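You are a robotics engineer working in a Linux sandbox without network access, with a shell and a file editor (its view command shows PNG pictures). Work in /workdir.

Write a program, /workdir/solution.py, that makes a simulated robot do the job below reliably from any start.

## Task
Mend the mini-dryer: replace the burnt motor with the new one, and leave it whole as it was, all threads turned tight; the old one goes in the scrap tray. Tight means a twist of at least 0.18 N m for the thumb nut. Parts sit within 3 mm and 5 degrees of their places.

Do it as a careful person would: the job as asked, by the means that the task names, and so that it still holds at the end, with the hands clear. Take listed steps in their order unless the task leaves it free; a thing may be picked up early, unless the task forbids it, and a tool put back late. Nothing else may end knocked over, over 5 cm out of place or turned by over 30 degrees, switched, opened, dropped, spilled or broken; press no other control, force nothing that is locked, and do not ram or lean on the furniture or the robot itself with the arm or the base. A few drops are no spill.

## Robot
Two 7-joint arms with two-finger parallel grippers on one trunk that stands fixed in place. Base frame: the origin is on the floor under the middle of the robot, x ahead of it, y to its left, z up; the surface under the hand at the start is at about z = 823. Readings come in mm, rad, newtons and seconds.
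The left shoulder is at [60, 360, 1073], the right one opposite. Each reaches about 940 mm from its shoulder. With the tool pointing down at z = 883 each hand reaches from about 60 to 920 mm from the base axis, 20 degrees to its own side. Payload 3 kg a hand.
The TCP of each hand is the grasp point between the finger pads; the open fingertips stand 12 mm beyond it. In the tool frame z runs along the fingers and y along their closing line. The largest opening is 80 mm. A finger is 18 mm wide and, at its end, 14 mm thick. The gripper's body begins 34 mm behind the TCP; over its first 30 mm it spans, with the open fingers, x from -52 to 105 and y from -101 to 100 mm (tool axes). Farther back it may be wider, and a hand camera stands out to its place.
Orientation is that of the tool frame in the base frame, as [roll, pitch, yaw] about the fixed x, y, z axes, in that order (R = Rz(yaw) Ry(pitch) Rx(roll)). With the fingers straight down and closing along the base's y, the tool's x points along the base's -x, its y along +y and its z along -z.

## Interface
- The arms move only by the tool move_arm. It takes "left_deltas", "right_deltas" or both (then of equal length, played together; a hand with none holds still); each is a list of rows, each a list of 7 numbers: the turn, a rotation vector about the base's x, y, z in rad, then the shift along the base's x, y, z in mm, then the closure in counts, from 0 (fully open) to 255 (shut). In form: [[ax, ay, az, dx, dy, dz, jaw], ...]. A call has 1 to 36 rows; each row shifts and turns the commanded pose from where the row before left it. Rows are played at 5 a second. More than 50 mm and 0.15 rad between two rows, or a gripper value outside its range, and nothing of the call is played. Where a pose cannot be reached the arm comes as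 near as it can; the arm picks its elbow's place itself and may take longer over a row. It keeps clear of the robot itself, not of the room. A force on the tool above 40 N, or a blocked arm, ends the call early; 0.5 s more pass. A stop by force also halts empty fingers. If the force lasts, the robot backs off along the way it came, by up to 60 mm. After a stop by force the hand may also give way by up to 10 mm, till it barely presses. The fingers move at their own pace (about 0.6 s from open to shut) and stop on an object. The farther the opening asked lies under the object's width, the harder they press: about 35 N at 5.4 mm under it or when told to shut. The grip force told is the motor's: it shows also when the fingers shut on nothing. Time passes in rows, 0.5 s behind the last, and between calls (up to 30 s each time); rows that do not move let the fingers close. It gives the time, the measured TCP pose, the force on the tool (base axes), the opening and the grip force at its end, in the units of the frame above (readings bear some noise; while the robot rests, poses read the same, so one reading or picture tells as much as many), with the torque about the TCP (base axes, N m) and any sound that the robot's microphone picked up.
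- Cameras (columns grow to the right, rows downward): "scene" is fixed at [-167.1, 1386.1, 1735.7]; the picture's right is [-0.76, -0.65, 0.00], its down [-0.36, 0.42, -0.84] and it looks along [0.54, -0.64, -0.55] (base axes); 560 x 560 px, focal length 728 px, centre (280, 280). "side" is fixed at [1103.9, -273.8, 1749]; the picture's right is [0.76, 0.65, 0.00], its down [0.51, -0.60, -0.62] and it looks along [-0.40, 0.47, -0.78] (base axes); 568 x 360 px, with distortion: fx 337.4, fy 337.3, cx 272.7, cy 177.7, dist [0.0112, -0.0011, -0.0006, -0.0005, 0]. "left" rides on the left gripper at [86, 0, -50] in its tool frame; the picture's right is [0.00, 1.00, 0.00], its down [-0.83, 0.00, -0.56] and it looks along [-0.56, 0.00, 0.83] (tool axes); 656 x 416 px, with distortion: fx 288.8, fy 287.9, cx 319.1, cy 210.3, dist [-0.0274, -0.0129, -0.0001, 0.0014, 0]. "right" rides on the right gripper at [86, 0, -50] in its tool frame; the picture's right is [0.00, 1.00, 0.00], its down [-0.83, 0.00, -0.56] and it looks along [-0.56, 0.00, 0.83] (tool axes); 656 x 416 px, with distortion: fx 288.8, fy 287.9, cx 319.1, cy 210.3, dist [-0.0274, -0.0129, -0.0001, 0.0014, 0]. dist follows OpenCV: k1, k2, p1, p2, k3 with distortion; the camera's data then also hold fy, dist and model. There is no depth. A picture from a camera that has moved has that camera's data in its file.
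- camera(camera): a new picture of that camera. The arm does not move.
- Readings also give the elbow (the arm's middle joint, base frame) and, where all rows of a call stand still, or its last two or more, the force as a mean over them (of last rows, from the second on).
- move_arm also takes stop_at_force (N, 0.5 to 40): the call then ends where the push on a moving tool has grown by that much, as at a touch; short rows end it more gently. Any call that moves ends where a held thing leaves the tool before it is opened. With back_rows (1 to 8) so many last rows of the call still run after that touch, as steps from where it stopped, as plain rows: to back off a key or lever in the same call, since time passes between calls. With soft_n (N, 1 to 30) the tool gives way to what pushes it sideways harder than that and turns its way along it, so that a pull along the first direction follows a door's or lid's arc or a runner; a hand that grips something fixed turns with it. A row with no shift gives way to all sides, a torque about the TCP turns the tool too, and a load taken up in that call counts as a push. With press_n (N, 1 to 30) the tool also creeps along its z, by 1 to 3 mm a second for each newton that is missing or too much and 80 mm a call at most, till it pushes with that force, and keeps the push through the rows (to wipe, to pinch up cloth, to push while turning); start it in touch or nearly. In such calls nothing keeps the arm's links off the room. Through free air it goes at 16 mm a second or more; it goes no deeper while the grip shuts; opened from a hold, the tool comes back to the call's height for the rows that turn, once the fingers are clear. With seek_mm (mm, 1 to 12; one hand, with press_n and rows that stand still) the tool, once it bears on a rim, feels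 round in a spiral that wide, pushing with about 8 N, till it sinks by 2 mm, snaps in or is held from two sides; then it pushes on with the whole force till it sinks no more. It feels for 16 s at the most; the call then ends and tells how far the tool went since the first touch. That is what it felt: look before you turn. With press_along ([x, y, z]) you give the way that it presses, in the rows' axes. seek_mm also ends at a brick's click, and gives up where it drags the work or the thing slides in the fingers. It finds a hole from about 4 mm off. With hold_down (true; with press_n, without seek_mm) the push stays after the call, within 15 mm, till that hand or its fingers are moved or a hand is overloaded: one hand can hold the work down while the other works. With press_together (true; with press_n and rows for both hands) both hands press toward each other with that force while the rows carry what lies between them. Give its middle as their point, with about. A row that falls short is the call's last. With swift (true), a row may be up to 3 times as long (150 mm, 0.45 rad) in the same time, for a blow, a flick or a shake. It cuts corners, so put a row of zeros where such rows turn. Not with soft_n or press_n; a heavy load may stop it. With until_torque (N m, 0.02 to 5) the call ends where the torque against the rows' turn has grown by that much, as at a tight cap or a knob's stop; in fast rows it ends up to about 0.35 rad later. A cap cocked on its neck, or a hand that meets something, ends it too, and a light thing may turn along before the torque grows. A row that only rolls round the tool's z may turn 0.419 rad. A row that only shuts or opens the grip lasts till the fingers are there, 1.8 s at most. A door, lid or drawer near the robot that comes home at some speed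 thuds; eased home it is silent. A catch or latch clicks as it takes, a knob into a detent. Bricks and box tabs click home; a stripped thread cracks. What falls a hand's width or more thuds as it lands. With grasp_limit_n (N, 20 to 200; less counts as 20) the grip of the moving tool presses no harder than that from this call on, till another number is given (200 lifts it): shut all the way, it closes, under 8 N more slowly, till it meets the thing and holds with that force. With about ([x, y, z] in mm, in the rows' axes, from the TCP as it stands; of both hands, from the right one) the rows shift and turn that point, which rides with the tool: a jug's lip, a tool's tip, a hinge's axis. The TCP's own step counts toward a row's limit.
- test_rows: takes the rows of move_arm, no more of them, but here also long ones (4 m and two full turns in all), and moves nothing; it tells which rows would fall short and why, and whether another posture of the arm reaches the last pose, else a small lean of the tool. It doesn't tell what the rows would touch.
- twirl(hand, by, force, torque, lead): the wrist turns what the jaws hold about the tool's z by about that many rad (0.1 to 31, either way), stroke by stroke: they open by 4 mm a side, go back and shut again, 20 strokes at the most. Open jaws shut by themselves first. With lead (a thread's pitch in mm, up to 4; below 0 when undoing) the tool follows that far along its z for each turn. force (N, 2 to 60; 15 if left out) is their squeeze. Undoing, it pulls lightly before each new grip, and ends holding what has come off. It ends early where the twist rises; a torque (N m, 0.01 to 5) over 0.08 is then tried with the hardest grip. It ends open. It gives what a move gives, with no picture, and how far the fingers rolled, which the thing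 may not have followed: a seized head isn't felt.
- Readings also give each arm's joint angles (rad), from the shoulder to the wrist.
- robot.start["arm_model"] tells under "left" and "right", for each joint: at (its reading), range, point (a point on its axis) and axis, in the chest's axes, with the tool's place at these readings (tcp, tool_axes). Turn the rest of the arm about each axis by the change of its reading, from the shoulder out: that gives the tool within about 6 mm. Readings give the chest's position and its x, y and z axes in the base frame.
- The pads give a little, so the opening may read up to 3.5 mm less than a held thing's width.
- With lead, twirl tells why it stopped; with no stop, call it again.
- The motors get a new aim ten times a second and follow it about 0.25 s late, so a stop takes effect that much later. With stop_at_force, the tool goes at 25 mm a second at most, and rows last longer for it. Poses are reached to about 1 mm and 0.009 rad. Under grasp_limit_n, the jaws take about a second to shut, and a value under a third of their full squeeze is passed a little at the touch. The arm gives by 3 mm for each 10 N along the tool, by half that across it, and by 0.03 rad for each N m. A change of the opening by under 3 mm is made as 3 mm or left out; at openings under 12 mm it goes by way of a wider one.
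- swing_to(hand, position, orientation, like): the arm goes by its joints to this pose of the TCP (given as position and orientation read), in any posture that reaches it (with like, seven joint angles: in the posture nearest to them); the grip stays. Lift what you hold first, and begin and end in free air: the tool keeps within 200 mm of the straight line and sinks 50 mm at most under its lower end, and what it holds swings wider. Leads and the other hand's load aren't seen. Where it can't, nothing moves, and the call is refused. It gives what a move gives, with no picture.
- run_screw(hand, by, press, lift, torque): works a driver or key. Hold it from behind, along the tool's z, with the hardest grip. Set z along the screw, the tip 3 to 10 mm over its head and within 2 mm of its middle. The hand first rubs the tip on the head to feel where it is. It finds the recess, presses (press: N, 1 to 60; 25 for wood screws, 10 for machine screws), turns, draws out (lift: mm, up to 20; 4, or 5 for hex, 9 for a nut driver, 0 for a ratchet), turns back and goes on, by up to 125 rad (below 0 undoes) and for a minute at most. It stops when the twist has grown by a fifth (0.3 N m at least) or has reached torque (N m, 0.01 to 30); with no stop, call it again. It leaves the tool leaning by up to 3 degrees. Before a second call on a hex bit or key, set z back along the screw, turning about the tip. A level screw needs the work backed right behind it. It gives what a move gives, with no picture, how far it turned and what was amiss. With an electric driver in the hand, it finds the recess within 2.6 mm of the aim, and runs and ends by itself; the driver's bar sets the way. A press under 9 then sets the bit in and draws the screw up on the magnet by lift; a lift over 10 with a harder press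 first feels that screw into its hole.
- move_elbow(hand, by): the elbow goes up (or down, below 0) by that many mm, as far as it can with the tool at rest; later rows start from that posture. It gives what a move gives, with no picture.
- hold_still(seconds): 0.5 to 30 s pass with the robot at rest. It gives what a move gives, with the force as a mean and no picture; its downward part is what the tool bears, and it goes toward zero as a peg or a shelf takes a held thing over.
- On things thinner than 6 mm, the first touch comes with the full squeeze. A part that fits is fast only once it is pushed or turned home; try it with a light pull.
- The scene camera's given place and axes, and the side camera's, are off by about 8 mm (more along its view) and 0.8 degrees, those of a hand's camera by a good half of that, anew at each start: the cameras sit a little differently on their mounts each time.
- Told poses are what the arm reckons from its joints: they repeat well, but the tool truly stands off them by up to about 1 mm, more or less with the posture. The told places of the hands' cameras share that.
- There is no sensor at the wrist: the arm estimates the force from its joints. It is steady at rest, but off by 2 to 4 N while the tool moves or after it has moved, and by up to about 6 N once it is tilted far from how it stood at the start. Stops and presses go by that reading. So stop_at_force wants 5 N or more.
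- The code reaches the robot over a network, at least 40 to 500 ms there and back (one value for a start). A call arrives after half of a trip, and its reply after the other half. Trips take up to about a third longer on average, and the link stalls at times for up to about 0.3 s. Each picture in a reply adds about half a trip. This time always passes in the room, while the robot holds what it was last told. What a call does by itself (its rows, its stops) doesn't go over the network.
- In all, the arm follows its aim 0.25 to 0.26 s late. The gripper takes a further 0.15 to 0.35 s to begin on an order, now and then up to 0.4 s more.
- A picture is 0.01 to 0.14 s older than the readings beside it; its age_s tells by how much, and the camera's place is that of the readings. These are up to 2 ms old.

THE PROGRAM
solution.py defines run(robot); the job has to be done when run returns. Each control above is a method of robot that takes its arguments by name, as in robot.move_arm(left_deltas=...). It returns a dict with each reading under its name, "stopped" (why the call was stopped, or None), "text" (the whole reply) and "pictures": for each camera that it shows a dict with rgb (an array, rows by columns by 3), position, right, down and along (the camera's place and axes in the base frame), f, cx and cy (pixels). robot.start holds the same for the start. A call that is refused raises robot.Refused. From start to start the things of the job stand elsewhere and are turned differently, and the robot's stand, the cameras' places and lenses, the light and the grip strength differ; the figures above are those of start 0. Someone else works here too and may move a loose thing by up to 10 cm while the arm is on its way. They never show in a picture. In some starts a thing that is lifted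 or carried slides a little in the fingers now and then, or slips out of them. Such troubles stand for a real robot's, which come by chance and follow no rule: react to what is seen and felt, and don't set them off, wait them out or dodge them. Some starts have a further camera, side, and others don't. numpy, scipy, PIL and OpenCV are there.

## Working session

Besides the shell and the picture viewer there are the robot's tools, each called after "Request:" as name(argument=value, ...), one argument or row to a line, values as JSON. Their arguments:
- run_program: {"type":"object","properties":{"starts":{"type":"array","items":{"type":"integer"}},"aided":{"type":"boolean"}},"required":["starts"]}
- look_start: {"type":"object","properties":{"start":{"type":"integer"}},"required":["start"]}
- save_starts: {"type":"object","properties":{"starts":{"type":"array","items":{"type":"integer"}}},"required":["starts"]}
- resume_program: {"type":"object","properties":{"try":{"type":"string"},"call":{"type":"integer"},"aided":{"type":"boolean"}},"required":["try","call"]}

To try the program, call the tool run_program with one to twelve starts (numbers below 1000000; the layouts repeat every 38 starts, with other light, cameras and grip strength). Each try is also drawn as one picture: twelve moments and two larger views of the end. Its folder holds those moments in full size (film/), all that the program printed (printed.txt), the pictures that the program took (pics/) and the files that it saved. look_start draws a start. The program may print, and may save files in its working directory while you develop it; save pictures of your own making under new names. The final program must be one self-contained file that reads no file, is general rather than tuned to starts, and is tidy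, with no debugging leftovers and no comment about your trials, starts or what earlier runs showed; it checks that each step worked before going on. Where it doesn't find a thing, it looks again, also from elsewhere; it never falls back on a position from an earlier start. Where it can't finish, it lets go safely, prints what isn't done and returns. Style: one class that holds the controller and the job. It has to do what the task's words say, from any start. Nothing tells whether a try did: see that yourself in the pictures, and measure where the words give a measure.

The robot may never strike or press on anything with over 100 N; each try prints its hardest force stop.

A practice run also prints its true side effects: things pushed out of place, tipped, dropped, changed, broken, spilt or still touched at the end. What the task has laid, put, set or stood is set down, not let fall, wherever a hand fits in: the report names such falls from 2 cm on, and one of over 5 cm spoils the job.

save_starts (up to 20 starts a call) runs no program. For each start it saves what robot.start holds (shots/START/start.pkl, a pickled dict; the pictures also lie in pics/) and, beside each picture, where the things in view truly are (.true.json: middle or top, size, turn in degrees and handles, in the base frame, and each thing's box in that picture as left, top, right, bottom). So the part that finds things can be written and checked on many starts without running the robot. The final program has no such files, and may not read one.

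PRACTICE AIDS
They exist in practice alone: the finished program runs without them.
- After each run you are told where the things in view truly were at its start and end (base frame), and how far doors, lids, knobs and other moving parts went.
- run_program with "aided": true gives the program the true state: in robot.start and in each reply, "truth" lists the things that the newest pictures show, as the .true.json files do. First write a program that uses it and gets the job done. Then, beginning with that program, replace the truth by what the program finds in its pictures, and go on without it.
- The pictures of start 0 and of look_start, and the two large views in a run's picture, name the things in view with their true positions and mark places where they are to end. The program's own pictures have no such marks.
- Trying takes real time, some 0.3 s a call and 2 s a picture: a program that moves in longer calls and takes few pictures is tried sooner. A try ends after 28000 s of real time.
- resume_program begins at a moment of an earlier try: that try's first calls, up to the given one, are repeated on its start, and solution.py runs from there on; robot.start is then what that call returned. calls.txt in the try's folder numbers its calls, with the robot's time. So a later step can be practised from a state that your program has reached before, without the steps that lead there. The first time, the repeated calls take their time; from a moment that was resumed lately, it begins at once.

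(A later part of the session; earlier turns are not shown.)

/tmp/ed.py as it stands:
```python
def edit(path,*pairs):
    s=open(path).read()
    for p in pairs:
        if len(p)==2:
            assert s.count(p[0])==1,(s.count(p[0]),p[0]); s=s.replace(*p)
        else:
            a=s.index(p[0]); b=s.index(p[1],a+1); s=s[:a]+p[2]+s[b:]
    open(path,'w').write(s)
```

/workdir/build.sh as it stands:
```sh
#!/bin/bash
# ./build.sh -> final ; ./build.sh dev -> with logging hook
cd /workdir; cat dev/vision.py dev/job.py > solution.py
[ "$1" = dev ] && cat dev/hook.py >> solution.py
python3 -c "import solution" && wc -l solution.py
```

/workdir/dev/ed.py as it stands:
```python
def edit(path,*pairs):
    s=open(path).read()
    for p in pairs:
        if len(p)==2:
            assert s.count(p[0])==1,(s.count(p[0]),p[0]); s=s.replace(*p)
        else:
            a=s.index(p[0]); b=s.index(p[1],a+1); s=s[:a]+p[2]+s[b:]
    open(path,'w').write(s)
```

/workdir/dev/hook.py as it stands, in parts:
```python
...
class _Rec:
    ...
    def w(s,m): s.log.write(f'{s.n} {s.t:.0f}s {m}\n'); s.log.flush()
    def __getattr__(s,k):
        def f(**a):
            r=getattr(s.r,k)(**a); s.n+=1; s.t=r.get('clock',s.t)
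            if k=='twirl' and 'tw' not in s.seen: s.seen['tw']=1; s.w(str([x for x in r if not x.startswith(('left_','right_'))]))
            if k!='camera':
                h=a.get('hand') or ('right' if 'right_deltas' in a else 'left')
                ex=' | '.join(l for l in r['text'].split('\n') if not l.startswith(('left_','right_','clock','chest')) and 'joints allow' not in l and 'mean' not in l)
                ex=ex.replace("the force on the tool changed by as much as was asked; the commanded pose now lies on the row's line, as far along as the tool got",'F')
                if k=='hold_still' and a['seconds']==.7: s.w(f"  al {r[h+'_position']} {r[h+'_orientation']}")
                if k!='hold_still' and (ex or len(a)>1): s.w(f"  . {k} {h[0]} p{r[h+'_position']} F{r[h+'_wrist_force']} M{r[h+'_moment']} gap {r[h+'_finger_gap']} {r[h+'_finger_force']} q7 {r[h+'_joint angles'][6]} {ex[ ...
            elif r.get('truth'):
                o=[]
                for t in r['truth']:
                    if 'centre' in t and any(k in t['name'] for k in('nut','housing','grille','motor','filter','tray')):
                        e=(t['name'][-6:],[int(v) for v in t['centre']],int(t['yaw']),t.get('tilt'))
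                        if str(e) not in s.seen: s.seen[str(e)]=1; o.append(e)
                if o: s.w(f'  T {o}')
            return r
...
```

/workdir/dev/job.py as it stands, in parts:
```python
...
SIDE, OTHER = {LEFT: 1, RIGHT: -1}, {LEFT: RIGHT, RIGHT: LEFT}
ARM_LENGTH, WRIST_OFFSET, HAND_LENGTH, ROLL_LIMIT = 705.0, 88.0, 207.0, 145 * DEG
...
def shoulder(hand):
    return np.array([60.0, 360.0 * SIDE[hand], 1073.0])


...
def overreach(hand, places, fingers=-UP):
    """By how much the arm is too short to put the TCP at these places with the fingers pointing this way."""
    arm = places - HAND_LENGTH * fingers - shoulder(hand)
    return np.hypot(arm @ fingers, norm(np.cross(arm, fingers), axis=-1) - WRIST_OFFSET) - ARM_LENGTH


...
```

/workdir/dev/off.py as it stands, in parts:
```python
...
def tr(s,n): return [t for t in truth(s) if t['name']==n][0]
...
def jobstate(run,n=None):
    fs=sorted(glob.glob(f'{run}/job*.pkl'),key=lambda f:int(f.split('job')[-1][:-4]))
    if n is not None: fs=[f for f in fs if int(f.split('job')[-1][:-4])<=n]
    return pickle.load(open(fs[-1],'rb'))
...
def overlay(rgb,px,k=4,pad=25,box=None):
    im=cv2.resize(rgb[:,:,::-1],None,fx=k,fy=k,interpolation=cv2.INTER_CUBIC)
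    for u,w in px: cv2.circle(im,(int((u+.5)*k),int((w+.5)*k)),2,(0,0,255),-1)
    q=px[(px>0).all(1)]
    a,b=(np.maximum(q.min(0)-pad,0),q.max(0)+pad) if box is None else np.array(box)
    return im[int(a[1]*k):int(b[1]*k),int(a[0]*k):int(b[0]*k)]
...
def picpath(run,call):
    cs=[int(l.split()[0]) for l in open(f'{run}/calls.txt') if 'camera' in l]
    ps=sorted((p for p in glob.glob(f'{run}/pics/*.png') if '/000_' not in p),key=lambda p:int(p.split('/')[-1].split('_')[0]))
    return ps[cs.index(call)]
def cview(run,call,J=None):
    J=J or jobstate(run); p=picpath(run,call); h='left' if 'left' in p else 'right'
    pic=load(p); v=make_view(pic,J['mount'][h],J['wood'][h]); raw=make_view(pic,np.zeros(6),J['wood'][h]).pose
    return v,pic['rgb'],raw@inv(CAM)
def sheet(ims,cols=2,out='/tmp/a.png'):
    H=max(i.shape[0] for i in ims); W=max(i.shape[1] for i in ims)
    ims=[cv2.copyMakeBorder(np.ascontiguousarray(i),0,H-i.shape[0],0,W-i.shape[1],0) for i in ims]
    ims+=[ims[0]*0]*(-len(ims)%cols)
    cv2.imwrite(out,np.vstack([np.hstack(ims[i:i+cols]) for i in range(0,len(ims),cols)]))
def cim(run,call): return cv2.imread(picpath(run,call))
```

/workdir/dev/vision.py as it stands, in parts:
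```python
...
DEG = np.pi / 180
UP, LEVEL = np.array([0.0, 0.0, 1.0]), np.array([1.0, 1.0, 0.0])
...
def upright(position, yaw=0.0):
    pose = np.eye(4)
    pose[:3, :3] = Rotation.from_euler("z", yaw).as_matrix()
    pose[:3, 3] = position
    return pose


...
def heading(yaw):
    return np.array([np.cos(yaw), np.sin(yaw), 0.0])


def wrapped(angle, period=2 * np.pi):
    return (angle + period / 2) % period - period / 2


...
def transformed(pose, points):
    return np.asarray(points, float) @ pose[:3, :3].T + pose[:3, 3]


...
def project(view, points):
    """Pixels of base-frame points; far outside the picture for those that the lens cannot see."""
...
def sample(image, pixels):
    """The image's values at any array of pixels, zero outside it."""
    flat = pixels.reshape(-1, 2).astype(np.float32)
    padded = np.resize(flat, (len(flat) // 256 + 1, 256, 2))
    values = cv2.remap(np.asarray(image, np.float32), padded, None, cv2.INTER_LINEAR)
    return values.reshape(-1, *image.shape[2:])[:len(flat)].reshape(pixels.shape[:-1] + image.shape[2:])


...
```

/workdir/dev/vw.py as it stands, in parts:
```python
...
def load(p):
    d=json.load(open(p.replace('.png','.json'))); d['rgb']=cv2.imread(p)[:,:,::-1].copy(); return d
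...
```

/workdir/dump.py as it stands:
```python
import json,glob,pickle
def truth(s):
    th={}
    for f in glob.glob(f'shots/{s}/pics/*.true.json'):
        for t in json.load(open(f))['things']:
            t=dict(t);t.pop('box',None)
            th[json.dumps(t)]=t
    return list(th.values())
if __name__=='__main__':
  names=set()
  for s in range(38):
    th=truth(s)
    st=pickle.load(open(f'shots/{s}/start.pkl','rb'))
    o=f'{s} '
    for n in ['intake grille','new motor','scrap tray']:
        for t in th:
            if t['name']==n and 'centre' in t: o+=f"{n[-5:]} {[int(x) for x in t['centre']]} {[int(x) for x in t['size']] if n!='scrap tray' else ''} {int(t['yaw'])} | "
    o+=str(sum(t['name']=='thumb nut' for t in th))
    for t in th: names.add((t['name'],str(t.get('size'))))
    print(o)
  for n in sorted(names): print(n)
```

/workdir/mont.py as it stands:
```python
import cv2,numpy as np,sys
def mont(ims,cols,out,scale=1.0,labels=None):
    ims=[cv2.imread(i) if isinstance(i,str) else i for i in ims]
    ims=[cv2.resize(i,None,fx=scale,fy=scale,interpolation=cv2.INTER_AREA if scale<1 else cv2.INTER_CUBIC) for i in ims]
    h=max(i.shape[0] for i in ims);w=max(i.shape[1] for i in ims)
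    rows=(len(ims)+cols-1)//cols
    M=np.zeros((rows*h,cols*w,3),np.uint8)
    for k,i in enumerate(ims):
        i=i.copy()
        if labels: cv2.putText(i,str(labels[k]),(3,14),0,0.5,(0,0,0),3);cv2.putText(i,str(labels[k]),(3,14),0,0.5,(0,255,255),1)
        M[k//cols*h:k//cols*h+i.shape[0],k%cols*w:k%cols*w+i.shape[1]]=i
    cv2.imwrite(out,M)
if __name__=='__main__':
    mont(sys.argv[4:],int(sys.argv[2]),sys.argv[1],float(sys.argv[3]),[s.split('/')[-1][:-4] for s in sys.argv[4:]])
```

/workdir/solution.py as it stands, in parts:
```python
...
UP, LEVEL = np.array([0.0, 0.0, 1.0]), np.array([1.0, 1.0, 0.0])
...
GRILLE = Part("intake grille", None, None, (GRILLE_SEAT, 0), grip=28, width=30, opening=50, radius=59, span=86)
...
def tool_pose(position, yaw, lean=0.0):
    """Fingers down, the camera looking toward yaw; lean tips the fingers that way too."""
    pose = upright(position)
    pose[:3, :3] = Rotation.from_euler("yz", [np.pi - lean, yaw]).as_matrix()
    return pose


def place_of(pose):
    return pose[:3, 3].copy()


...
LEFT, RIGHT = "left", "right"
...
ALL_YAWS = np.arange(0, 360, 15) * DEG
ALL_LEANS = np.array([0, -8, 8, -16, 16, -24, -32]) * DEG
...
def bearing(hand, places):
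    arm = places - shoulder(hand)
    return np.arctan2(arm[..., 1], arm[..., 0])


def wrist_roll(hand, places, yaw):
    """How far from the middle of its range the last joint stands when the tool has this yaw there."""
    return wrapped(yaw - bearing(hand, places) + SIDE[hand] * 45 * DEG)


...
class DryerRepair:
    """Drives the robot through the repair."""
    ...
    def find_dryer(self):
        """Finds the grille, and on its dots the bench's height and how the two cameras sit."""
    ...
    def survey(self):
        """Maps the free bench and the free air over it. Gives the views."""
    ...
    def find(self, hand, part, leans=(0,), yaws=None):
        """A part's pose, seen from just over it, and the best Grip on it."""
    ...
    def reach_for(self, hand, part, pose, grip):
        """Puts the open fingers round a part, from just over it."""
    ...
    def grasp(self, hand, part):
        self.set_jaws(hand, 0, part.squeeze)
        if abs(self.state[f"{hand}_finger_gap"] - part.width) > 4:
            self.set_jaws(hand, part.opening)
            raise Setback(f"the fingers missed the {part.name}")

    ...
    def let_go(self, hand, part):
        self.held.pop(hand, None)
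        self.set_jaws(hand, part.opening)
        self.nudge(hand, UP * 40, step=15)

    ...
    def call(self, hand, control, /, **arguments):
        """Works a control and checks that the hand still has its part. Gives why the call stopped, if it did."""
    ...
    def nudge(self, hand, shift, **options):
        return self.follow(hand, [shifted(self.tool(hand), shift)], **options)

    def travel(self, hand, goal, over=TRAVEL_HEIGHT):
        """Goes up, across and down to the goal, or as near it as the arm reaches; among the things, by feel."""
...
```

```bash
cd /workdir
cat > /tmp/a1.py <<'E'
exec(open('/workdir/dev/off.py').read())
for s in range(0,38,3):
    h,g=tr(s,'dryer housing'),tr(s,'intake grille')
    print(s,transformed(inv(upright(g['centre'],h['yaw']*DEG)),h['centre']),h.get('size'),int(h['yaw']),end=' | ')
sheet([cim('runs/014_start8',202),cim('runs/014_start8',205),cim('runs/014_start35',419),cim('runs/014_start23',312)])
E
python3 /tmp/a1.py
```

```text
0 [-32.46  -2.55 -58.  ] [235.0, 122.0, 130.0] -47 | 3 [-33.03  -1.42 -58.  ] [235.0, 122.0, 130.0] -89 | 6 [-32.52  -1.77 -59.  ] [235.0, 122.0, 130.0] -111 | 9 [-32.3   -2.33 -58.  ] [235.0, 122.0, 130.0] -103 | 12 [-32.53  -1.41 -59.  ] [235.0, 122.0, 130.0] -45 | 15 [-32.  -2. -59.] [235.0, 122.0, 130.0] -90 | 18 [-32.5   -1.92 -59.  ] [235.0, 122.0, 130.0] -104 | 21 [-32.18  -2.18 -59.  ] [235.0, 122.0, 130.0] -101 | 24 [-32.83  -1.99 -59.  ] [235.0, 122.0, 130.0] -113 | 27 [-31.95  -1.97 -59.  ] [235.0, 122.0, 130.0] -108 | 30 [-33.19  -1.79 -58.  ] [235.0, 122.0, 130.0] -100 | 33 [-32.38  -2.09 -58.  ] [235.0, 122.0, 130.0] -60 | 36 [-32.49  -2.34 -58.  ] [235.0, 122.0, 130.0] -112 | 
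```

View /tmp/a.png

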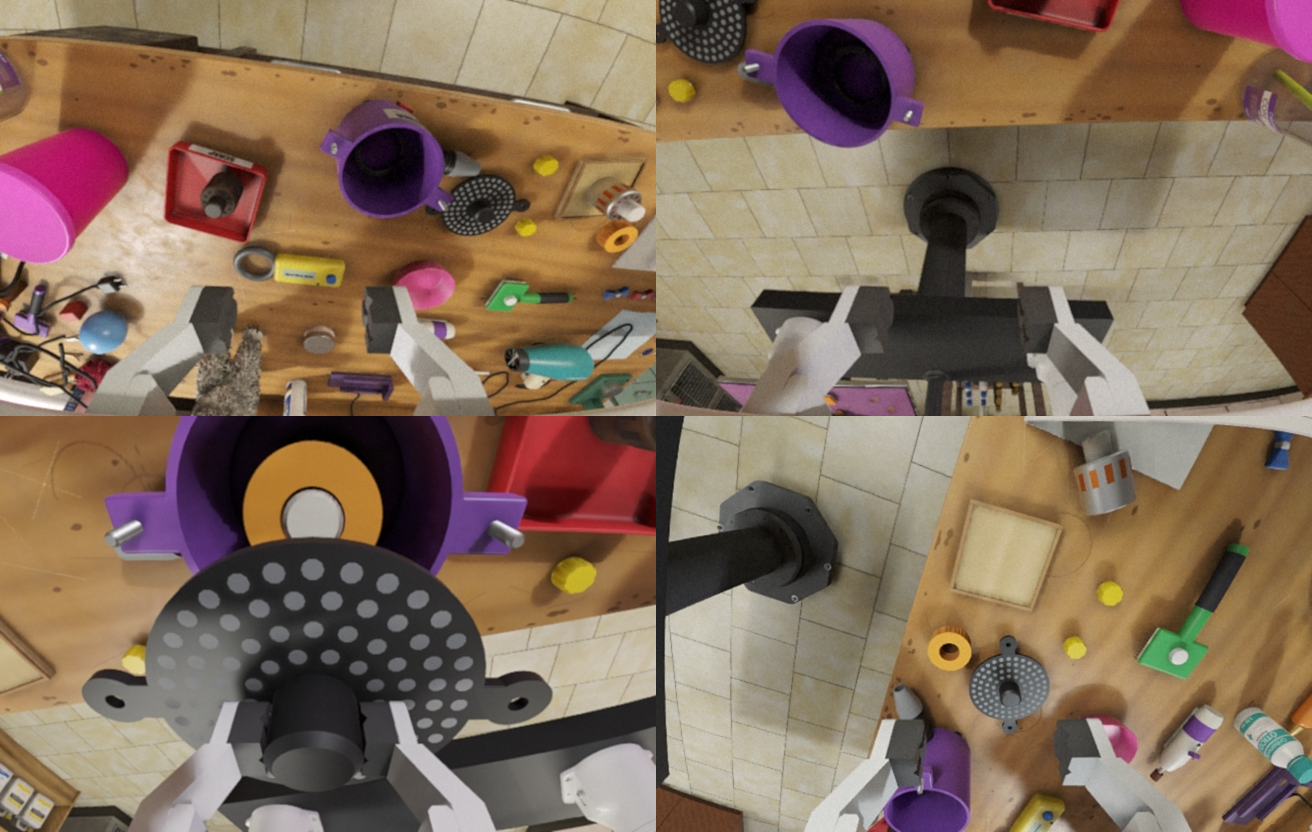

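```bash
cd /workdir && python3 - <<'E'
exec(open('/workdir/dev/ed.py').read())
edit('dev/hook.py',("q7 {r[h+'_joint angles'][6]}","q{[round(q,1) for q in r[h+'_joint angles']]}"))
E
cat > dev/x1.py <<'E'

def _run(self):
    R=self.robot; P=lambda m,h=LEFT: R.w(f"## {m} p{self.state[h+'_position']} o{self.state[h+'_orientation']} q{self.state[h+'_joint angles']} F{self.state[h+'_wrist_force']} M{self.state[h+'_moment']} gap{self.state[h+'_finger_gap']}")
    self.travel(RIGHT,tool_pose([560,-160,1170],90*DEG,50*DEG))
    for yaw in (0,-90,-180):
        self.travel(LEFT,tool_pose([560,90,1130],yaw*DEG)); self.call(LEFT,'hold_still',seconds=1); R.camera(camera='right'); P(f'shape {yaw}')
    self.find_dryer()
    self.survey(); P('after survey'); P('r',RIGHT)
    grille,grip=self.find(LEFT,GRILLE,ALL_LEANS[ALL_LEANS<=0],ALL_YAWS); P('find')
    self.reach_for(LEFT,GRILLE,grille,grip); self.grasp(LEFT,GRILLE); P('grasp')
    for k in range(4):
        self.nudge(LEFT,5*UP,step=2); self.call(LEFT,'hold_still',seconds=1); P('lift'); R.camera(camera='left')
    self.nudge(LEFT,np.array([-40,40,0.]),stop_at_force=12); P('moved'); R.camera(camera='left')
    self.nudge(LEFT,-30*UP,step=2,stop_at_force=24); P('down'); R.camera(camera='left')
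    self.let_go(LEFT,GRILLE); R.camera(camera='left')
    self.nudge(LEFT,100*UP)
    for xy,yaw in (((660,0),-200),((800,400),90),((700,100),-170),((640,515),0)):
        self.travel(LEFT,tool_pose([*xy,self.bench+280],yaw*DEG)); P(f'travel {yaw}')
    self.call(LEFT,'move_elbow',hand=LEFT,by=200); P('elbow')
    for xy,yaw,lean in (((660,0),-200,0),((800,400),90,0),((700,100),-170,-30),((640,515),0,0)):
        pose=tool_pose([*xy,self.bench+280],yaw*DEG,lean*DEG); p=place_of(pose)
        self.call(LEFT,'swing_to',hand=LEFT,position=p.tolist(),orientation=Rotation.from_matrix(pose[:3,:3]).as_euler('xyz').tolist(),like=[-float(bearing(LEFT,p)),.5,0,1.5,0,1.1,float(wrist_roll(LEFT,p,yaw*DEG)-.785)]); P(f'swing {yaw} roll {wrist_roll(LEFT,p,yaw*DEG)-.785:.2f}')
    for xy,yaw in (((660,0),-200),((800,400),90)):
        self.travel(LEFT,tool_pose([*xy,self.bench+280],yaw*DEG)); P(f'travel {yaw}')
        self.call(LEFT,'move_elbow',hand=LEFT,by=200); P('elbow')
DryerRepair.run=_run
E
./build.sh dev; cat dev/x1.py >> solution.py
```

```text
1204 solution.py
```

Request:
run_program(
  starts=[31,15],
  aided=true,
)

```text
start 31: the program ran to its end; ended at 318 s after 147 calls; force stops 0; side effects: none; picture: runs/015_start31/film.png
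truly, at the start (base frame, mm): dryer housing middle [796.0, 111.0, 875.0], turned -85.0 degrees; new motor middle [803.0, 386.0, 854.0], turned -4.0 degrees; intake grille middle [801.0, 78.0, 934.0], turned -85.0 degrees; thumb nut middle [794.0, 152.0, 937.0], turned -85.0 degrees; thumb nut middle [808.0, 5.0, 937.0], turned -85.0 degrees; scrap tray top [808.0, -195.0, 814.0], turned -116.0 degrees; scrap tray middle [808.0, -195.0, 825.0], turned -116.0 degrees; dog toothbrush middle [725.0, -509.0, 892.0], turned -101.0 degrees; magenta tub middle [847.0, -398.0, 888.0], turned -88.0 degrees; spare part board middle [791.0, 403.0, 816.0], turned -100.0 degrees
truly, at the end (base frame, mm): dryer housing middle [757.0, 149.0, 875.0], turned -85.0 degrees; new motor middle [803.0, 386.0, 854.0], turned -4.0 degrees; intake grille middle [762.0, 117.0, 934.0], turned -85.0 degrees; thumb nut middle [755.0, 191.0, 937.0], turned -85.0 degrees; thumb nut middle [769.0, 44.0, 937.0], turned -85.0 degrees; scrap tray top [808.0, -195.0, 814.0], turned -116.0 degrees; spare part board middle [791.0, 403.0, 816.0], turned -100.0 degrees; slicker release button middle [1001.0, 374.0, 843.0], slid to -0.0 (shut 0.0, open 4.0); slicker brush middle [999.0, 434.0, 826.0], turned -88.0 degrees; dog toothbrush middle [725.0, -509.0, 892.0], turned -101.0 degrees; bow dish middle [997.0, 188.0, 828.0], turned -88.0 degrees; hair bow middle [972.0, 638.0, 817.0], turned -68.0 degrees; clear jar middle [735.0, -513.0, 896.0], turned -98.0 degrees; dryer leaflet middle [772.0, 762.0, 943.0], turned -93.0 degrees; comb drawer middle [871.0, 338.0, 676.0], slid to 0.0 (shut 0.0, open 328.0); nail grinder switch middle [1136.0, 241.0, 852.0], turned to -0.0 degrees (shut 0.0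, open 50.0)
truly, parts that move: chip reader button slides from 0 (shut) to 4 (open) mm: -0 at the start, -0 to -0 on the way, -0 at the end; slicker release button slides from 0 (shut) to 4 (open) mm: -0 at the start, -0 to -0 on the way, -0 at the end; nail grinder switch turns from 0 (shut) to 50 (open) degrees: -0 at the start, -0 to -0 on the way, -0 at the end; comb drawer slides from 0 (shut) to 328 (open) mm: 0 at the start, 0 to 0 on the way, 0 at the end; ribbon drawer slides from 0 (shut) to 328 (open) mm: 0 at the start, 0 to 0 on the way, 0 at the end
calls 147 robot 318s real 236s

start 15: the program ran to its end; ended at 312 s after 150 calls; force stops 0; side effects: none; picture: runs/015_start15/film.png
truly, at the start (base frame, mm): dryer housing middle [780.0, 221.0, 879.0], turned -90.0 degrees; new motor middle [692.0, 393.0, 858.0], turned 102.0 degrees; intake grille middle [782.0, 189.0, 938.0], turned -90.0 degrees; thumb nut middle [782.0, 263.0, 941.0], turned -90.0 degrees; thumb nut middle [783.0, 115.0, 941.0], turned -90.0 degrees; scrap tray top [726.0, -185.0, 818.0], turned -76.0 degrees; scrap tray middle [726.0, -185.0, 829.0], turned -76.0 degrees
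truly, at the end (base frame, mm): dryer housing middle [741.0, 260.0, 881.0], turned -91.0 degrees; new motor middle [690.0, 399.0, 858.0], turned 100.0 degrees; intake grille middle [743.0, 226.0, 939.0], turned -91.0 degrees; thumb nut middle [744.0, 300.0, 943.0], turned -91.0 degrees; thumb nut middle [742.0, 152.0, 940.0], turned -91.0 degrees; scrap tray top [726.0, -185.0, 818.0], turned -76.0 degrees; slicker release button middle [939.0, 362.0, 847.0], slid to -0.0 (shut 0.0, open 4.0); slicker brush middle [939.0, 423.0, 830.0], turned -90.0 degrees; spare part board middle [683.0, 421.0, 820.0], turned -98.0 degrees; dog toothbrush middle [627.0, -509.0, 896.0], turned -104.0 degrees; clear jar middle [636.0, -513.0, 900.0], turned -100.0 degrees; bow dish middle [927.0, 177.0, 832.0], turned -90.0 degrees; hair bow middle [920.0, 627.0, 821.0], turned -70.0 degrees; dryer leaflet middle [716.0, 713.0, 947.0], turned -92.0 degrees; nail grinder switch middle [1068.0, 224.0, 856.0], turned to -0.0 degrees (shut 0.0, open 50.0); magenta tub middle [753.0, -403.0, 892.0], turned -90.0 degrees
truly, parts that move: chip reader button slides from 0 (shut) to 4 (open) mm: -0 at the start, -0 to -0 on the way, -0 at the end; slicker release button slides from 0 (shut) to 4 (open) mm: -0 at the start, -0 to -0 on the way, -0 at the end; nail grinder switch turns from 0 (shut) to 50 (open) degrees: -0 at the start, -0 to -0 on the way, -0 at the end; comb drawer slides from 0 (shut) to 328 (open) mm: 0 at the start, 0 to 0 on the way, 0 at the end
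calls 150 robot 312s real 230s
```

```bash
cd /workdir && grep '##' runs/015_start31/log.txt | sed 's/ o\[[^]]*\]//' | cut -c1-175 | awk '{ if ($4 ~ /travel|swing|elbow/) sub(/ F\[.*/,""); print}' | tail -n +4; grep -A1 '## \(lift\|moved\|down\)' runs/015_start15/log.txt | sed 's/ o\[.*\] F/ F/' | cut -c1-110; cat > /tmp/a1.py <<'E'
exec(open('/workdir/dev/off.py').read())
r='runs/015_start31'; J=jobstate('runs/014_start31')
cs=[int(l.split()[0]) for l in open(f'{r}/calls.txt') if 'camera' in l]
ims=[]
for c,yaw in zip(cs[:2],(0,-90)):
    v,rgb,_=cview(r,c,J); T=tool_pose([560,90,1130],yaw*DEG)
    g=np.stack(np.meshgrid(np.arange(-170,30,.33),np.arange(-125,125,.33),indexing='ij'),-1)
    pts=np.zeros(g.shape[:2]+(3,)); pts[...,2]=g[...,0]; pts[...,0 if yaw==0 else 1]=g[...,1]
    im=sample(rgb,project(v,transformed(T,pts))).astype(np.uint8)[:,:,::-1].copy()
    for z in range(-160,30,20): cv2.line(im,(0,int((z+170)/.33)),(800,int((z+170)/.33)),(0,0,255),1); cv2.putText(im,str(z),(2,int((z+170)/.33)-2),0,.45,(0,255,255),1)
    for x in range(-120,125,20): cv2.line(im,(int((x+125)/.33),0),(int((x+125)/.33),700),(0,0,255),1); cv2.putText(im,str(x),(int((x+125)/.33)+2,12),0,.45,(0,255,255),1)
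    ims.append(im)
sheet(ims)
E
python3 /tmp/a1.py
```

```text
103 205s ## after survey p[773.1, 41.8, 1151.1] q[0.007, 0.628, 0.637, 1.18, -0.463, 1.103, -2.848] F[1.9, 1.2, -0.2] M[-0.12, -0.07, 0.02] gap80.0
103 205s ## r p[450.6, -418.0, 1162.7] q[-0.419, -0.534, 0.223, 2.347, 0.115, 1.319, -0.26] F[1.0, 1.0, -0.4] M[0.05, 0.1, 0.02] gap80.0
106 210s ## find p[800.6, 78.6, 1029.0] q[0.054, 0.866, 0.562, 1.009, -0.463, 1.23, -2.864] F[0.8, 0.3, 0.8] M[0.11, 0.03, -0.01] gap49.9
109 217s ## grasp p[800.9, 78.4, 944.8] q[0.047, 0.93, 0.529, 1.108, -0.494, 1.082, -2.826] F[0.7, 0.2, 0.0] M[-0.04, -0.03, -0.03] gap29.2
111 220s ## lift p[801.1, 78.3, 944.8] q[0.049, 0.93, 0.529, 1.107, -0.494, 1.084, -2.824] F[-1.7, 0.3, -14.2] M[0.01, -0.09, -0.02] gap29.2
114 224s ## lift p[801.9, 78.8, 947.1] q[0.044, 0.927, 0.532, 1.11, -0.49, 1.08, -2.827] F[0.5, 1.2, -22.1] M[-0.25, -0.18, -0.15] gap29.2
117 227s ## lift p[801.9, 78.8, 951.7] q[0.044, 0.923, 0.534, 1.105, -0.489, 1.089, -2.831] F[1.5, 0.7, -22.9] M[-0.32, 0.01, -0.19] gap29.2
120 230s ## lift p[801.7, 78.9, 963.6] q[0.044, 0.911, 0.539, 1.096, -0.482, 1.11, -2.834] F[2.0, 0.0, -20.8] M[0.02, 0.14, -0.12] gap29.2
122 234s ## moved p[760.9, 118.9, 965.0] q[-0.136, 0.73, 0.625, 1.449, -0.496, 0.983, -2.806] F[0.5, 1.0, -21.6] M[-0.2, -0.05, -0.05] gap29.2
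124 238s ## down p[761.5, 117.5, 945.0] q[-0.122, 0.757, 0.607, 1.449, -0.513, 0.956, -2.794] F[3.8, -2.8, -1.8] M[0.01, 0.17, 0.06] gap29.2
130 247s ## travel -200 p[660.1, -1.0, 1091.4] q[0.017, 0.585, 0.731, 1.337, -0.389, 1.356, -2.751]
132 256s ## travel 90 p[801.0, 402.2, 1091.0] q[0.031, 0.686, -0.148, 1.019, 0.091, 1.445, 1.478]
134 265s ## travel -170 p[699.2, 101.5, 1091.6] q[-0.091, 0.518, 0.63, 1.393, -0.302, 1.332, -2.416]
136 274s ## travel 0 p[639.0, 513.9, 1091.0] q[-0.386, 0.143, 0.134, 1.834, -0.021, 1.168, -0.246]
137 275s ## elbow p[639.0, 513.8, 1091.0] q[-0.386, 0.143, 0.134, 1.834, -0.021, 1.168, -0.246]
138 279s ## swing -200 roll -2.95 p[660.2, 0.4, 1090.9] q[0.492, 0.478, 0.063, 1.351, -0.028, 1.311, -2.939]
139 286s ## swing 90 roll 1.52 p[799.6, 400.0, 1091.3] q[0.12, 0.691, -0.293, 1.03, 0.187, 1.447, 1.44]
140 292s ## swing -170 roll -2.58 p[699.5, 100.1, 1091.4] q[0.52, 0.229, -0.103, 1.864, -0.445, 0.651, -2.243]
141 296s ## swing 0 roll -0.26 p[640.0, 516.0, 1091.3] q[-0.548, 0.148, 0.302, 1.834, -0.051, 1.162, -0.227]
143 306s ## travel -200 p[658.8, 0.0, 1090.8] q[-0.051, 0.628, 0.846, 1.33, -0.469, 1.389, -2.709]
144 308s ## elbow p[658.5, -0.1, 1091.2] q[0.22, 0.513, 0.435, 1.344, -0.22, 1.333, -2.833]
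146 317s ## travel 90 p[799.2, 399.4, 1090.8] q[0.183, 0.703, -0.4, 1.031, 0.258, 1.454, 1.407]
147 318s ## elbow p[799.2, 399.1, 1091.0] q[0.183, 0.702, -0.4, 1.033, 0.257, 1.452, 1.405]
114 218s ## lift p[782.2, 188.9, 947.9] F[-2.2, -0.9, -13.4] M[0.0, -0.05, -0.12] gap29.4
115 218s   T [('ousing', [780, 221, 880], -90, 0)]
117 220s ## lift p[783.0, 188.9, 950.5] F[-0.9, -0.6, -22.2] M[-0.23, -0.15, -0.14] gap29.4
118 220s   T [('ousing', [781, 220, 882], -90, 1), ('grille', [783, 188, 941], -90, 1), ('mb nut', [783, 262, 
120 223s ## lift p[782.4, 189.4, 955.1] F[-0.4, -0.9, -22.8] M[-0.19, -0.05, -0.14] gap29.4
121 223s   T [('ousing', [781, 220, 886], -90, 2), ('grille', [782, 189, 945], -90, 2), ('mb nut', [783, 263, 
123 226s ## lift p[782.4, 189.4, 960.5] F[-1.0, -0.8, -22.8] M[-0.18, -0.17, -0.07] gap29.2
124 226s   T [('ousing', [781, 220, 891], -90, 2), ('grille', [783, 189, 951], -90, 2), ('mb nut', [783, 263, 
--
125 230s ## moved p[742.0, 229.1, 967.4] F[0.6, -2.5, -22.0] M[-0.27, -0.02, -0.1] gap29.2
126 230s   T [('ousing', [742, 259, 897], -90, 3), (' motor', [691, 396, 858], 100, 0), ('grille', [742, 228, 
--
127 233s ## down p[743.6, 226.8, 949.5] F[-2.6, -4.3, 0.5] M[0.23, -0.03, -0.11] gap29.0
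128 233s   T [('ousing', [741, 260, 881], -91, 1), (' motor', [690, 399, 858], 100, 0), ('grille', [743, 226, 
```

View /tmp/a.png

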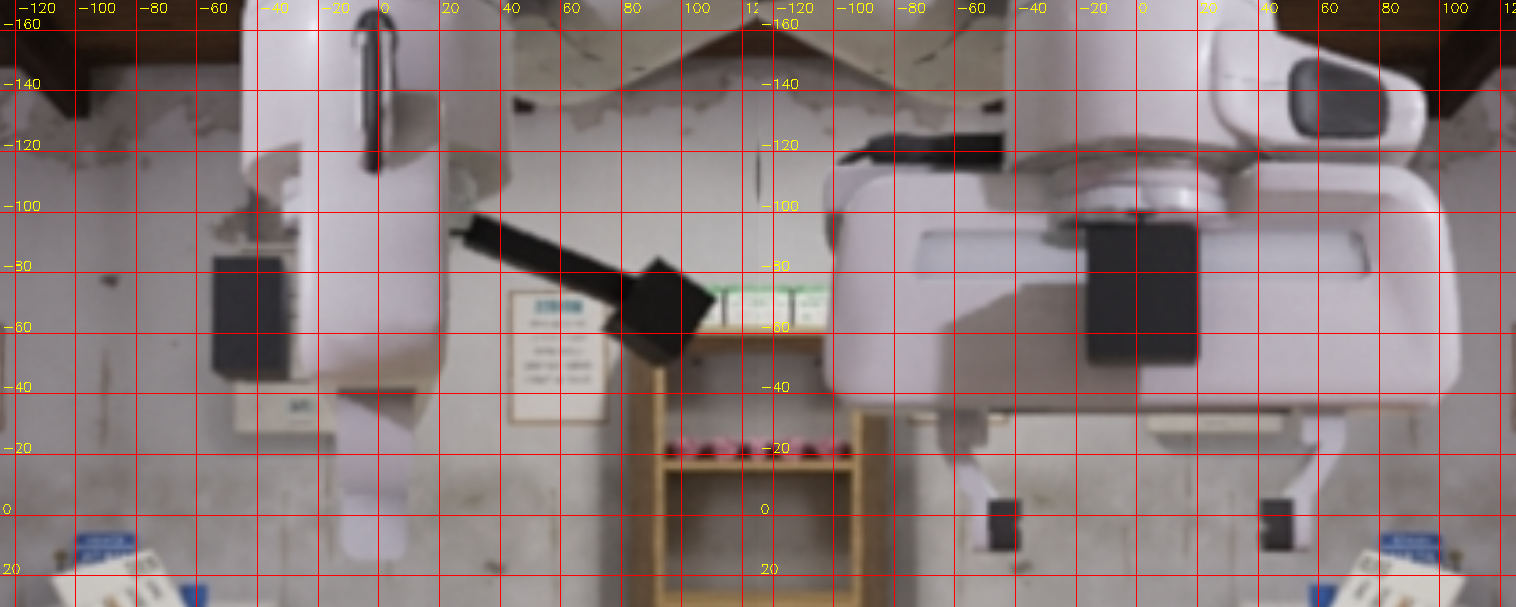

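```bash
cd /workdir
mkdir -p dev/v1; cp dev/job.py dev/vision.py dev/hook.py dev/v1/
cat > /tmp/ik.py <<'E'
exec(open('/workdir/dev/off.py').read())
exec(open('/workdir/dev/job.py').read())
m=pickle.load(open('shots/0/start.pkl','rb'))['arm_model']['left']
def fk(q):
    T=np.eye(4)
    for a,p,ax,qq in zip(m['at'],m['point'],m['axis'],q):
        R=Rotation.from_rotvec(np.array(ax)*(qq-a)).as_matrix(); J=np.eye(4); J[:3,:3]=R; J[:3,3]=p-R@p; T=T@J
    E=np.eye(4); E[:3,:3]=np.array(m['tool_axes']).T; E[:3,3]=m['tcp']; E=T@E; E[2,3]+=1073; return E
for r,z in((620,840),(740,840),(700,1080)):
  for lean in(-48,-24,32):
    o=[]
    for rel in(-185,-160,-135,-90,-45,45,70,95):
        p=np.array([60+r,360,z]); G=tool_pose(p,rel*DEG,lean*DEG)
        def f(q):
            E=fk(q); return np.r_[(E[:3,3]-p)/100,Rotation.from_matrix(E[:3,:3]@G[:3,:3].T).as_rotvec(),.02*q[2]]
        s=optimize.least_squares(f,[0,.6,0,1.5,0,1.1,rel*DEG]); ov=overreach('left',p,G[:3,2])
        o.append(f"{s.x[6]/DEG-rel:4.0f}({s.x[5]:.1f}){'!' if s.cost>1e-3 else ' '}{'R' if ov>0 else ' '}")
    print(r,z,lean,' '.join(o))
E
python3 /tmp/ik.py
cat > /tmp/a1.py <<'E'
exec(open('/workdir/dev/off.py').read())
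ims=[]
for s,cs in((2,(137,19,25)),(35,(13,22,28))):
  r=f'runs/014_start{s}'; J=jobstate(r,100); g=tr(s,'intake grille'); H=upright([*J['housing'][:2,3],J['bench']],g['yaw']*DEG)
  for c in cs:
    v,rgb,_=cview(r,c,J)
    pts=[d*heading(200*DEG)+UP*24+w*heading(290*DEG) for d in range(60,161,10) for w in(-15,0,15)]
    im=overlay(rgb,project(v,transformed(H,pts)),k=3,pad=40); ims.append(cv2.resize(im,(330,int(330*im.shape[0]/im.shape[1])))[:330])
sheet(ims,3)
E
python3 /tmp/a1.py
```

```text
620 840 -48    7(-0.7)    -33(-0.6)     90(0.6)     46(1.1)     16(1.7)    -16(1.7)    -31(1.4)    -50(1.1)  
620 840 -24  -23(0.0)     44(0.1)     45(0.4)     30(0.8)     14(1.2)    -14(1.2)    -23(1.0)    -32(0.8)  
620 840 32    2(1.5)     -6(1.5)    -15(1.3)    -37(0.9)    -63(0.4)     63(0.4)     48(0.7)     34(1.0)  
740 840 -48   15(-0.4)    -71(-0.4)     73(0.6)     33(1.3)      1(1.7)!R   -1(1.7)!R  -10(1.7) R  -37(1.2)  
740 840 -24   -7(0.2)     22(0.3)     29(0.5)     21(1.0)      6(1.6) R   -6(1.6) R  -14(1.3)    -22(1.0)  
740 840 32    0(1.7)!R   -1(1.7)!R   -3(1.7)!R  -26(1.1)    -44(0.5)     44(0.5)     35(0.8)     23(1.2)  
700 1080 -48  -34(0.0)     54(0.3)     48(0.7)     22(1.5)    -10(2.0)!R   11(2.0)!R   -8(1.9) R  -25(1.4)  
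700 1080 -24   -3(0.6)     10(0.7)     16(0.9)     13(1.3)      3(1.9) R   -3(1.9) R   -8(1.6)    -13(1.3)  
700 1080 32   -1(2.0)!R    3(2.0)!R    3(2.0)!R  -16(1.4)    -25(0.8)     25(0.8)     22(1.1)     14(1.5)  
```

View /tmp/a.png

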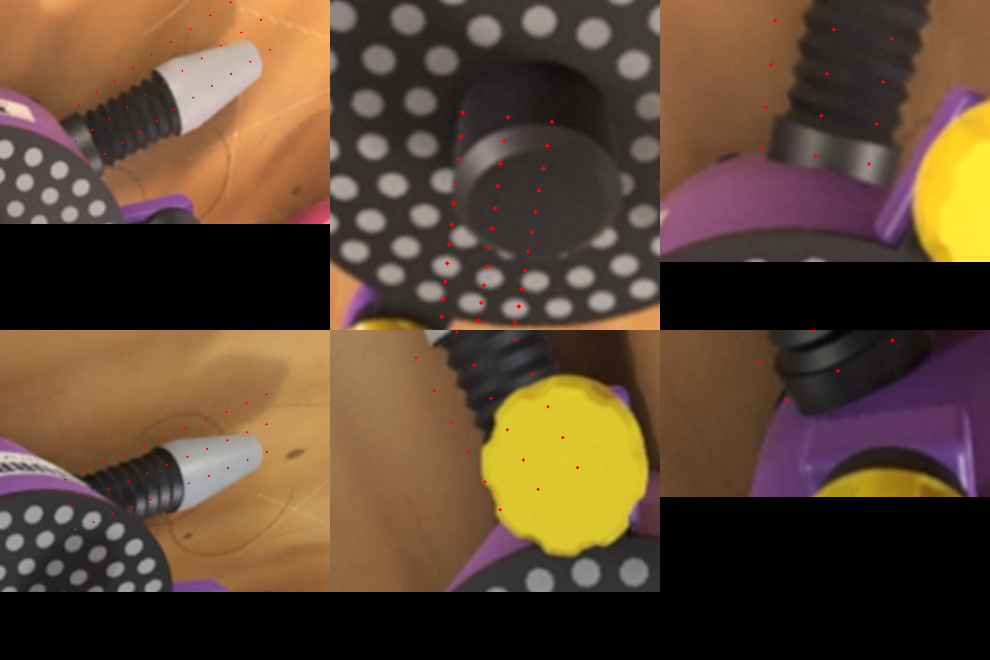

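```bash
cd /workdir && cat > /tmp/a1.py <<'E'
exec(open('/workdir/dev/off.py').read())
D=[]
for s in(2,35,13,30,0,8,15,10,12,22,23,31):
  r=f'runs/014_start{s}'; J=jobstate(r,60); g=tr(s,'intake grille'); H=upright([*J['housing'][:2,3],J['bench']],g['yaw']*DEG)
  cs=[int(l.split()[0]) for l in open(f'{r}/calls.txt') if 'camera' in l]
  L=[c for c in cs if 'left' in picpath(r,c) and c<40][-8:]
  vs=[cview(r,c,J)[0]._replace(edges=None) for c in L]; D.append((vs,H))
def sc(vs,H,a,h,ds,ws): 
    pts=transformed(H,[d*heading(a*DEG)+UP*h+w*heading((a+90)*DEG) for d in ds for w in ws])
    return np.mean([sample(v.colours['grey'],project(v,pts)).mean()-sample(v.colours['wood'],project(v,pts)).mean() for v in vs])
print(sorted([(round(np.mean([sc(vs,H,a,h,range(70,125,10),(-11,11)) for vs,H in D[:6]]),3),a,h) for a in range(190,202,2) for h in range(20,45,5)])[-4:])
print([(d,round(float(np.mean([sc(vs,H,195,30,[d],(0,)) for vs,H in D])),2)) for d in range(135,175,5)])
print([(round(float(sc(vs,H,195,30,range(70,150,10),(0,))),2),round(float(sc(vs,H,15,30,range(70,150,10),(0,))),2)) for vs,H in D])
E
python3 /tmp/a1.py
cat >> /tmp/ik.py <<'E'
print()
def wrist_angles(hand, places, axes):
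    arm = places - HAND_LENGTH * axes[:, 2] - shoulder(hand)
    outward = arm * LEVEL / norm(arm * LEVEL, axis=-1, keepdims=True)
    distance = norm(arm - WRIST_OFFSET * outward, axis=-1, keepdims=True)
    dip = np.arccos(np.minimum(distance / 719, 1)) + 9 * DEG - np.arcsin(arm[..., 2:] / distance)
    forearm = (outward * np.cos(dip) - UP * np.sin(dip)) @ axes
    under = -(outward * np.sin(dip) + UP * np.cos(dip)) @ axes[:,2]
    return np.arctan2(-forearm[..., 1], -forearm[..., 0]), np.arccos(forearm[...,2]), under
for r,z in((620,840),(740,840),(700,1080)):
  for lean in(-48,-24,32):
    o=[]
    for rel in(-185,-160,-135,-90,-45,45,70,95):
        p=np.array([60+r,360,z]); G=tool_pose(p,rel*DEG,lean*DEG); a,b,u=wrist_angles('left',p,G[:3,:3])
        o.append(f"{wrapped(a-rel*DEG)/DEG:4.0f}({b:.1f},{u:.1f})")
    print(r,z,lean,' '.join(o))
E
python3 /tmp/ik.py | tail -9
```

```text
[(np.float32(0.69), 196, 20), (np.float32(0.692), 194, 20), (np.float32(0.702), 196, 30), (np.float32(0.71), 196, 25)]
[(135, 0.6), (140, 0.61), (145, 0.61), (150, 0.57), (155, 0.01), (160, -0.2), (165, -0.21), (170, -0.21)]
[(0.72, 0.0), (0.64, 0.4), (0.64, 0.16), (0.67, 0.23), (0.68, 0.3), (0.64, 0.34), (0.63, 0.21), (0.76, 0.41), (0.65, 0.35), (0.55, 0.24), (0.77, 0.11), (0.74, 0.47)]
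620 840 -48 -173(0.7,-0.6)  152(0.7,-0.5)  113(0.7,-0.2)   54(1.1,0.5)   19(1.6,0.9)  -19(1.6,0.9)  -36(1.3,0.7)  -59(1.0,0.4)
620 840 -24  -83(0.0,0.0)   76(0.2,0.0)   60(0.4,0.2)   35(0.8,0.6)   16(1.1,0.8)  -16(1.1,0.8)  -26(0.9,0.7)  -38(0.7,0.5)
620 840 32    2(1.4,1.0)   -7(1.4,1.0)  -17(1.3,0.9)  -43(0.9,0.6)  -85(0.4,0.1)   85(0.4,0.1)   59(0.7,0.3)   40(0.9,0.6)
740 840 -48 -168(0.4,-0.4)  134(0.5,-0.3)   89(0.7,-0.0)   36(1.3,0.6)    6(2.0,0.8)   -6(2.0,0.8)  -13(1.7,0.7)  -41(1.2,0.6)
740 840 -24   -9(0.3,0.3)   27(0.3,0.3)   34(0.6,0.4)   22(1.0,0.8)    7(1.6,1.0)   -7(1.6,1.0)  -15(1.3,0.9)  -24(1.0,0.7)
740 840 32    1(1.9,0.9)   -2(1.9,0.9)   -6(1.8,0.9)  -28(1.1,0.7)  -54(0.5,0.3)   54(0.5,0.3)   39(0.8,0.5)   25(1.2,0.8)
700 1080 -48  -59(0.1,0.0)   69(0.3,0.1)   55(0.8,0.3)   25(1.5,0.7)   -5(2.2,0.6)    5(2.2,0.6)  -10(1.8,0.7)  -28(1.4,0.7)
700 1080 -24   -3(0.7,0.6)   11(0.7,0.6)   18(0.9,0.7)   13(1.3,0.9)    3(1.8,0.9)   -3(1.8,0.9)   -9(1.5,0.9)  -14(1.3,0.9)
700 1080 32   -0(2.2,0.8)    1(2.2,0.8)   -0(2.0,0.8)  -17(1.4,0.8)  -28(0.8,0.6)   28(0.8,0.6)   24(1.1,0.7)   16(1.4,0.8)
```

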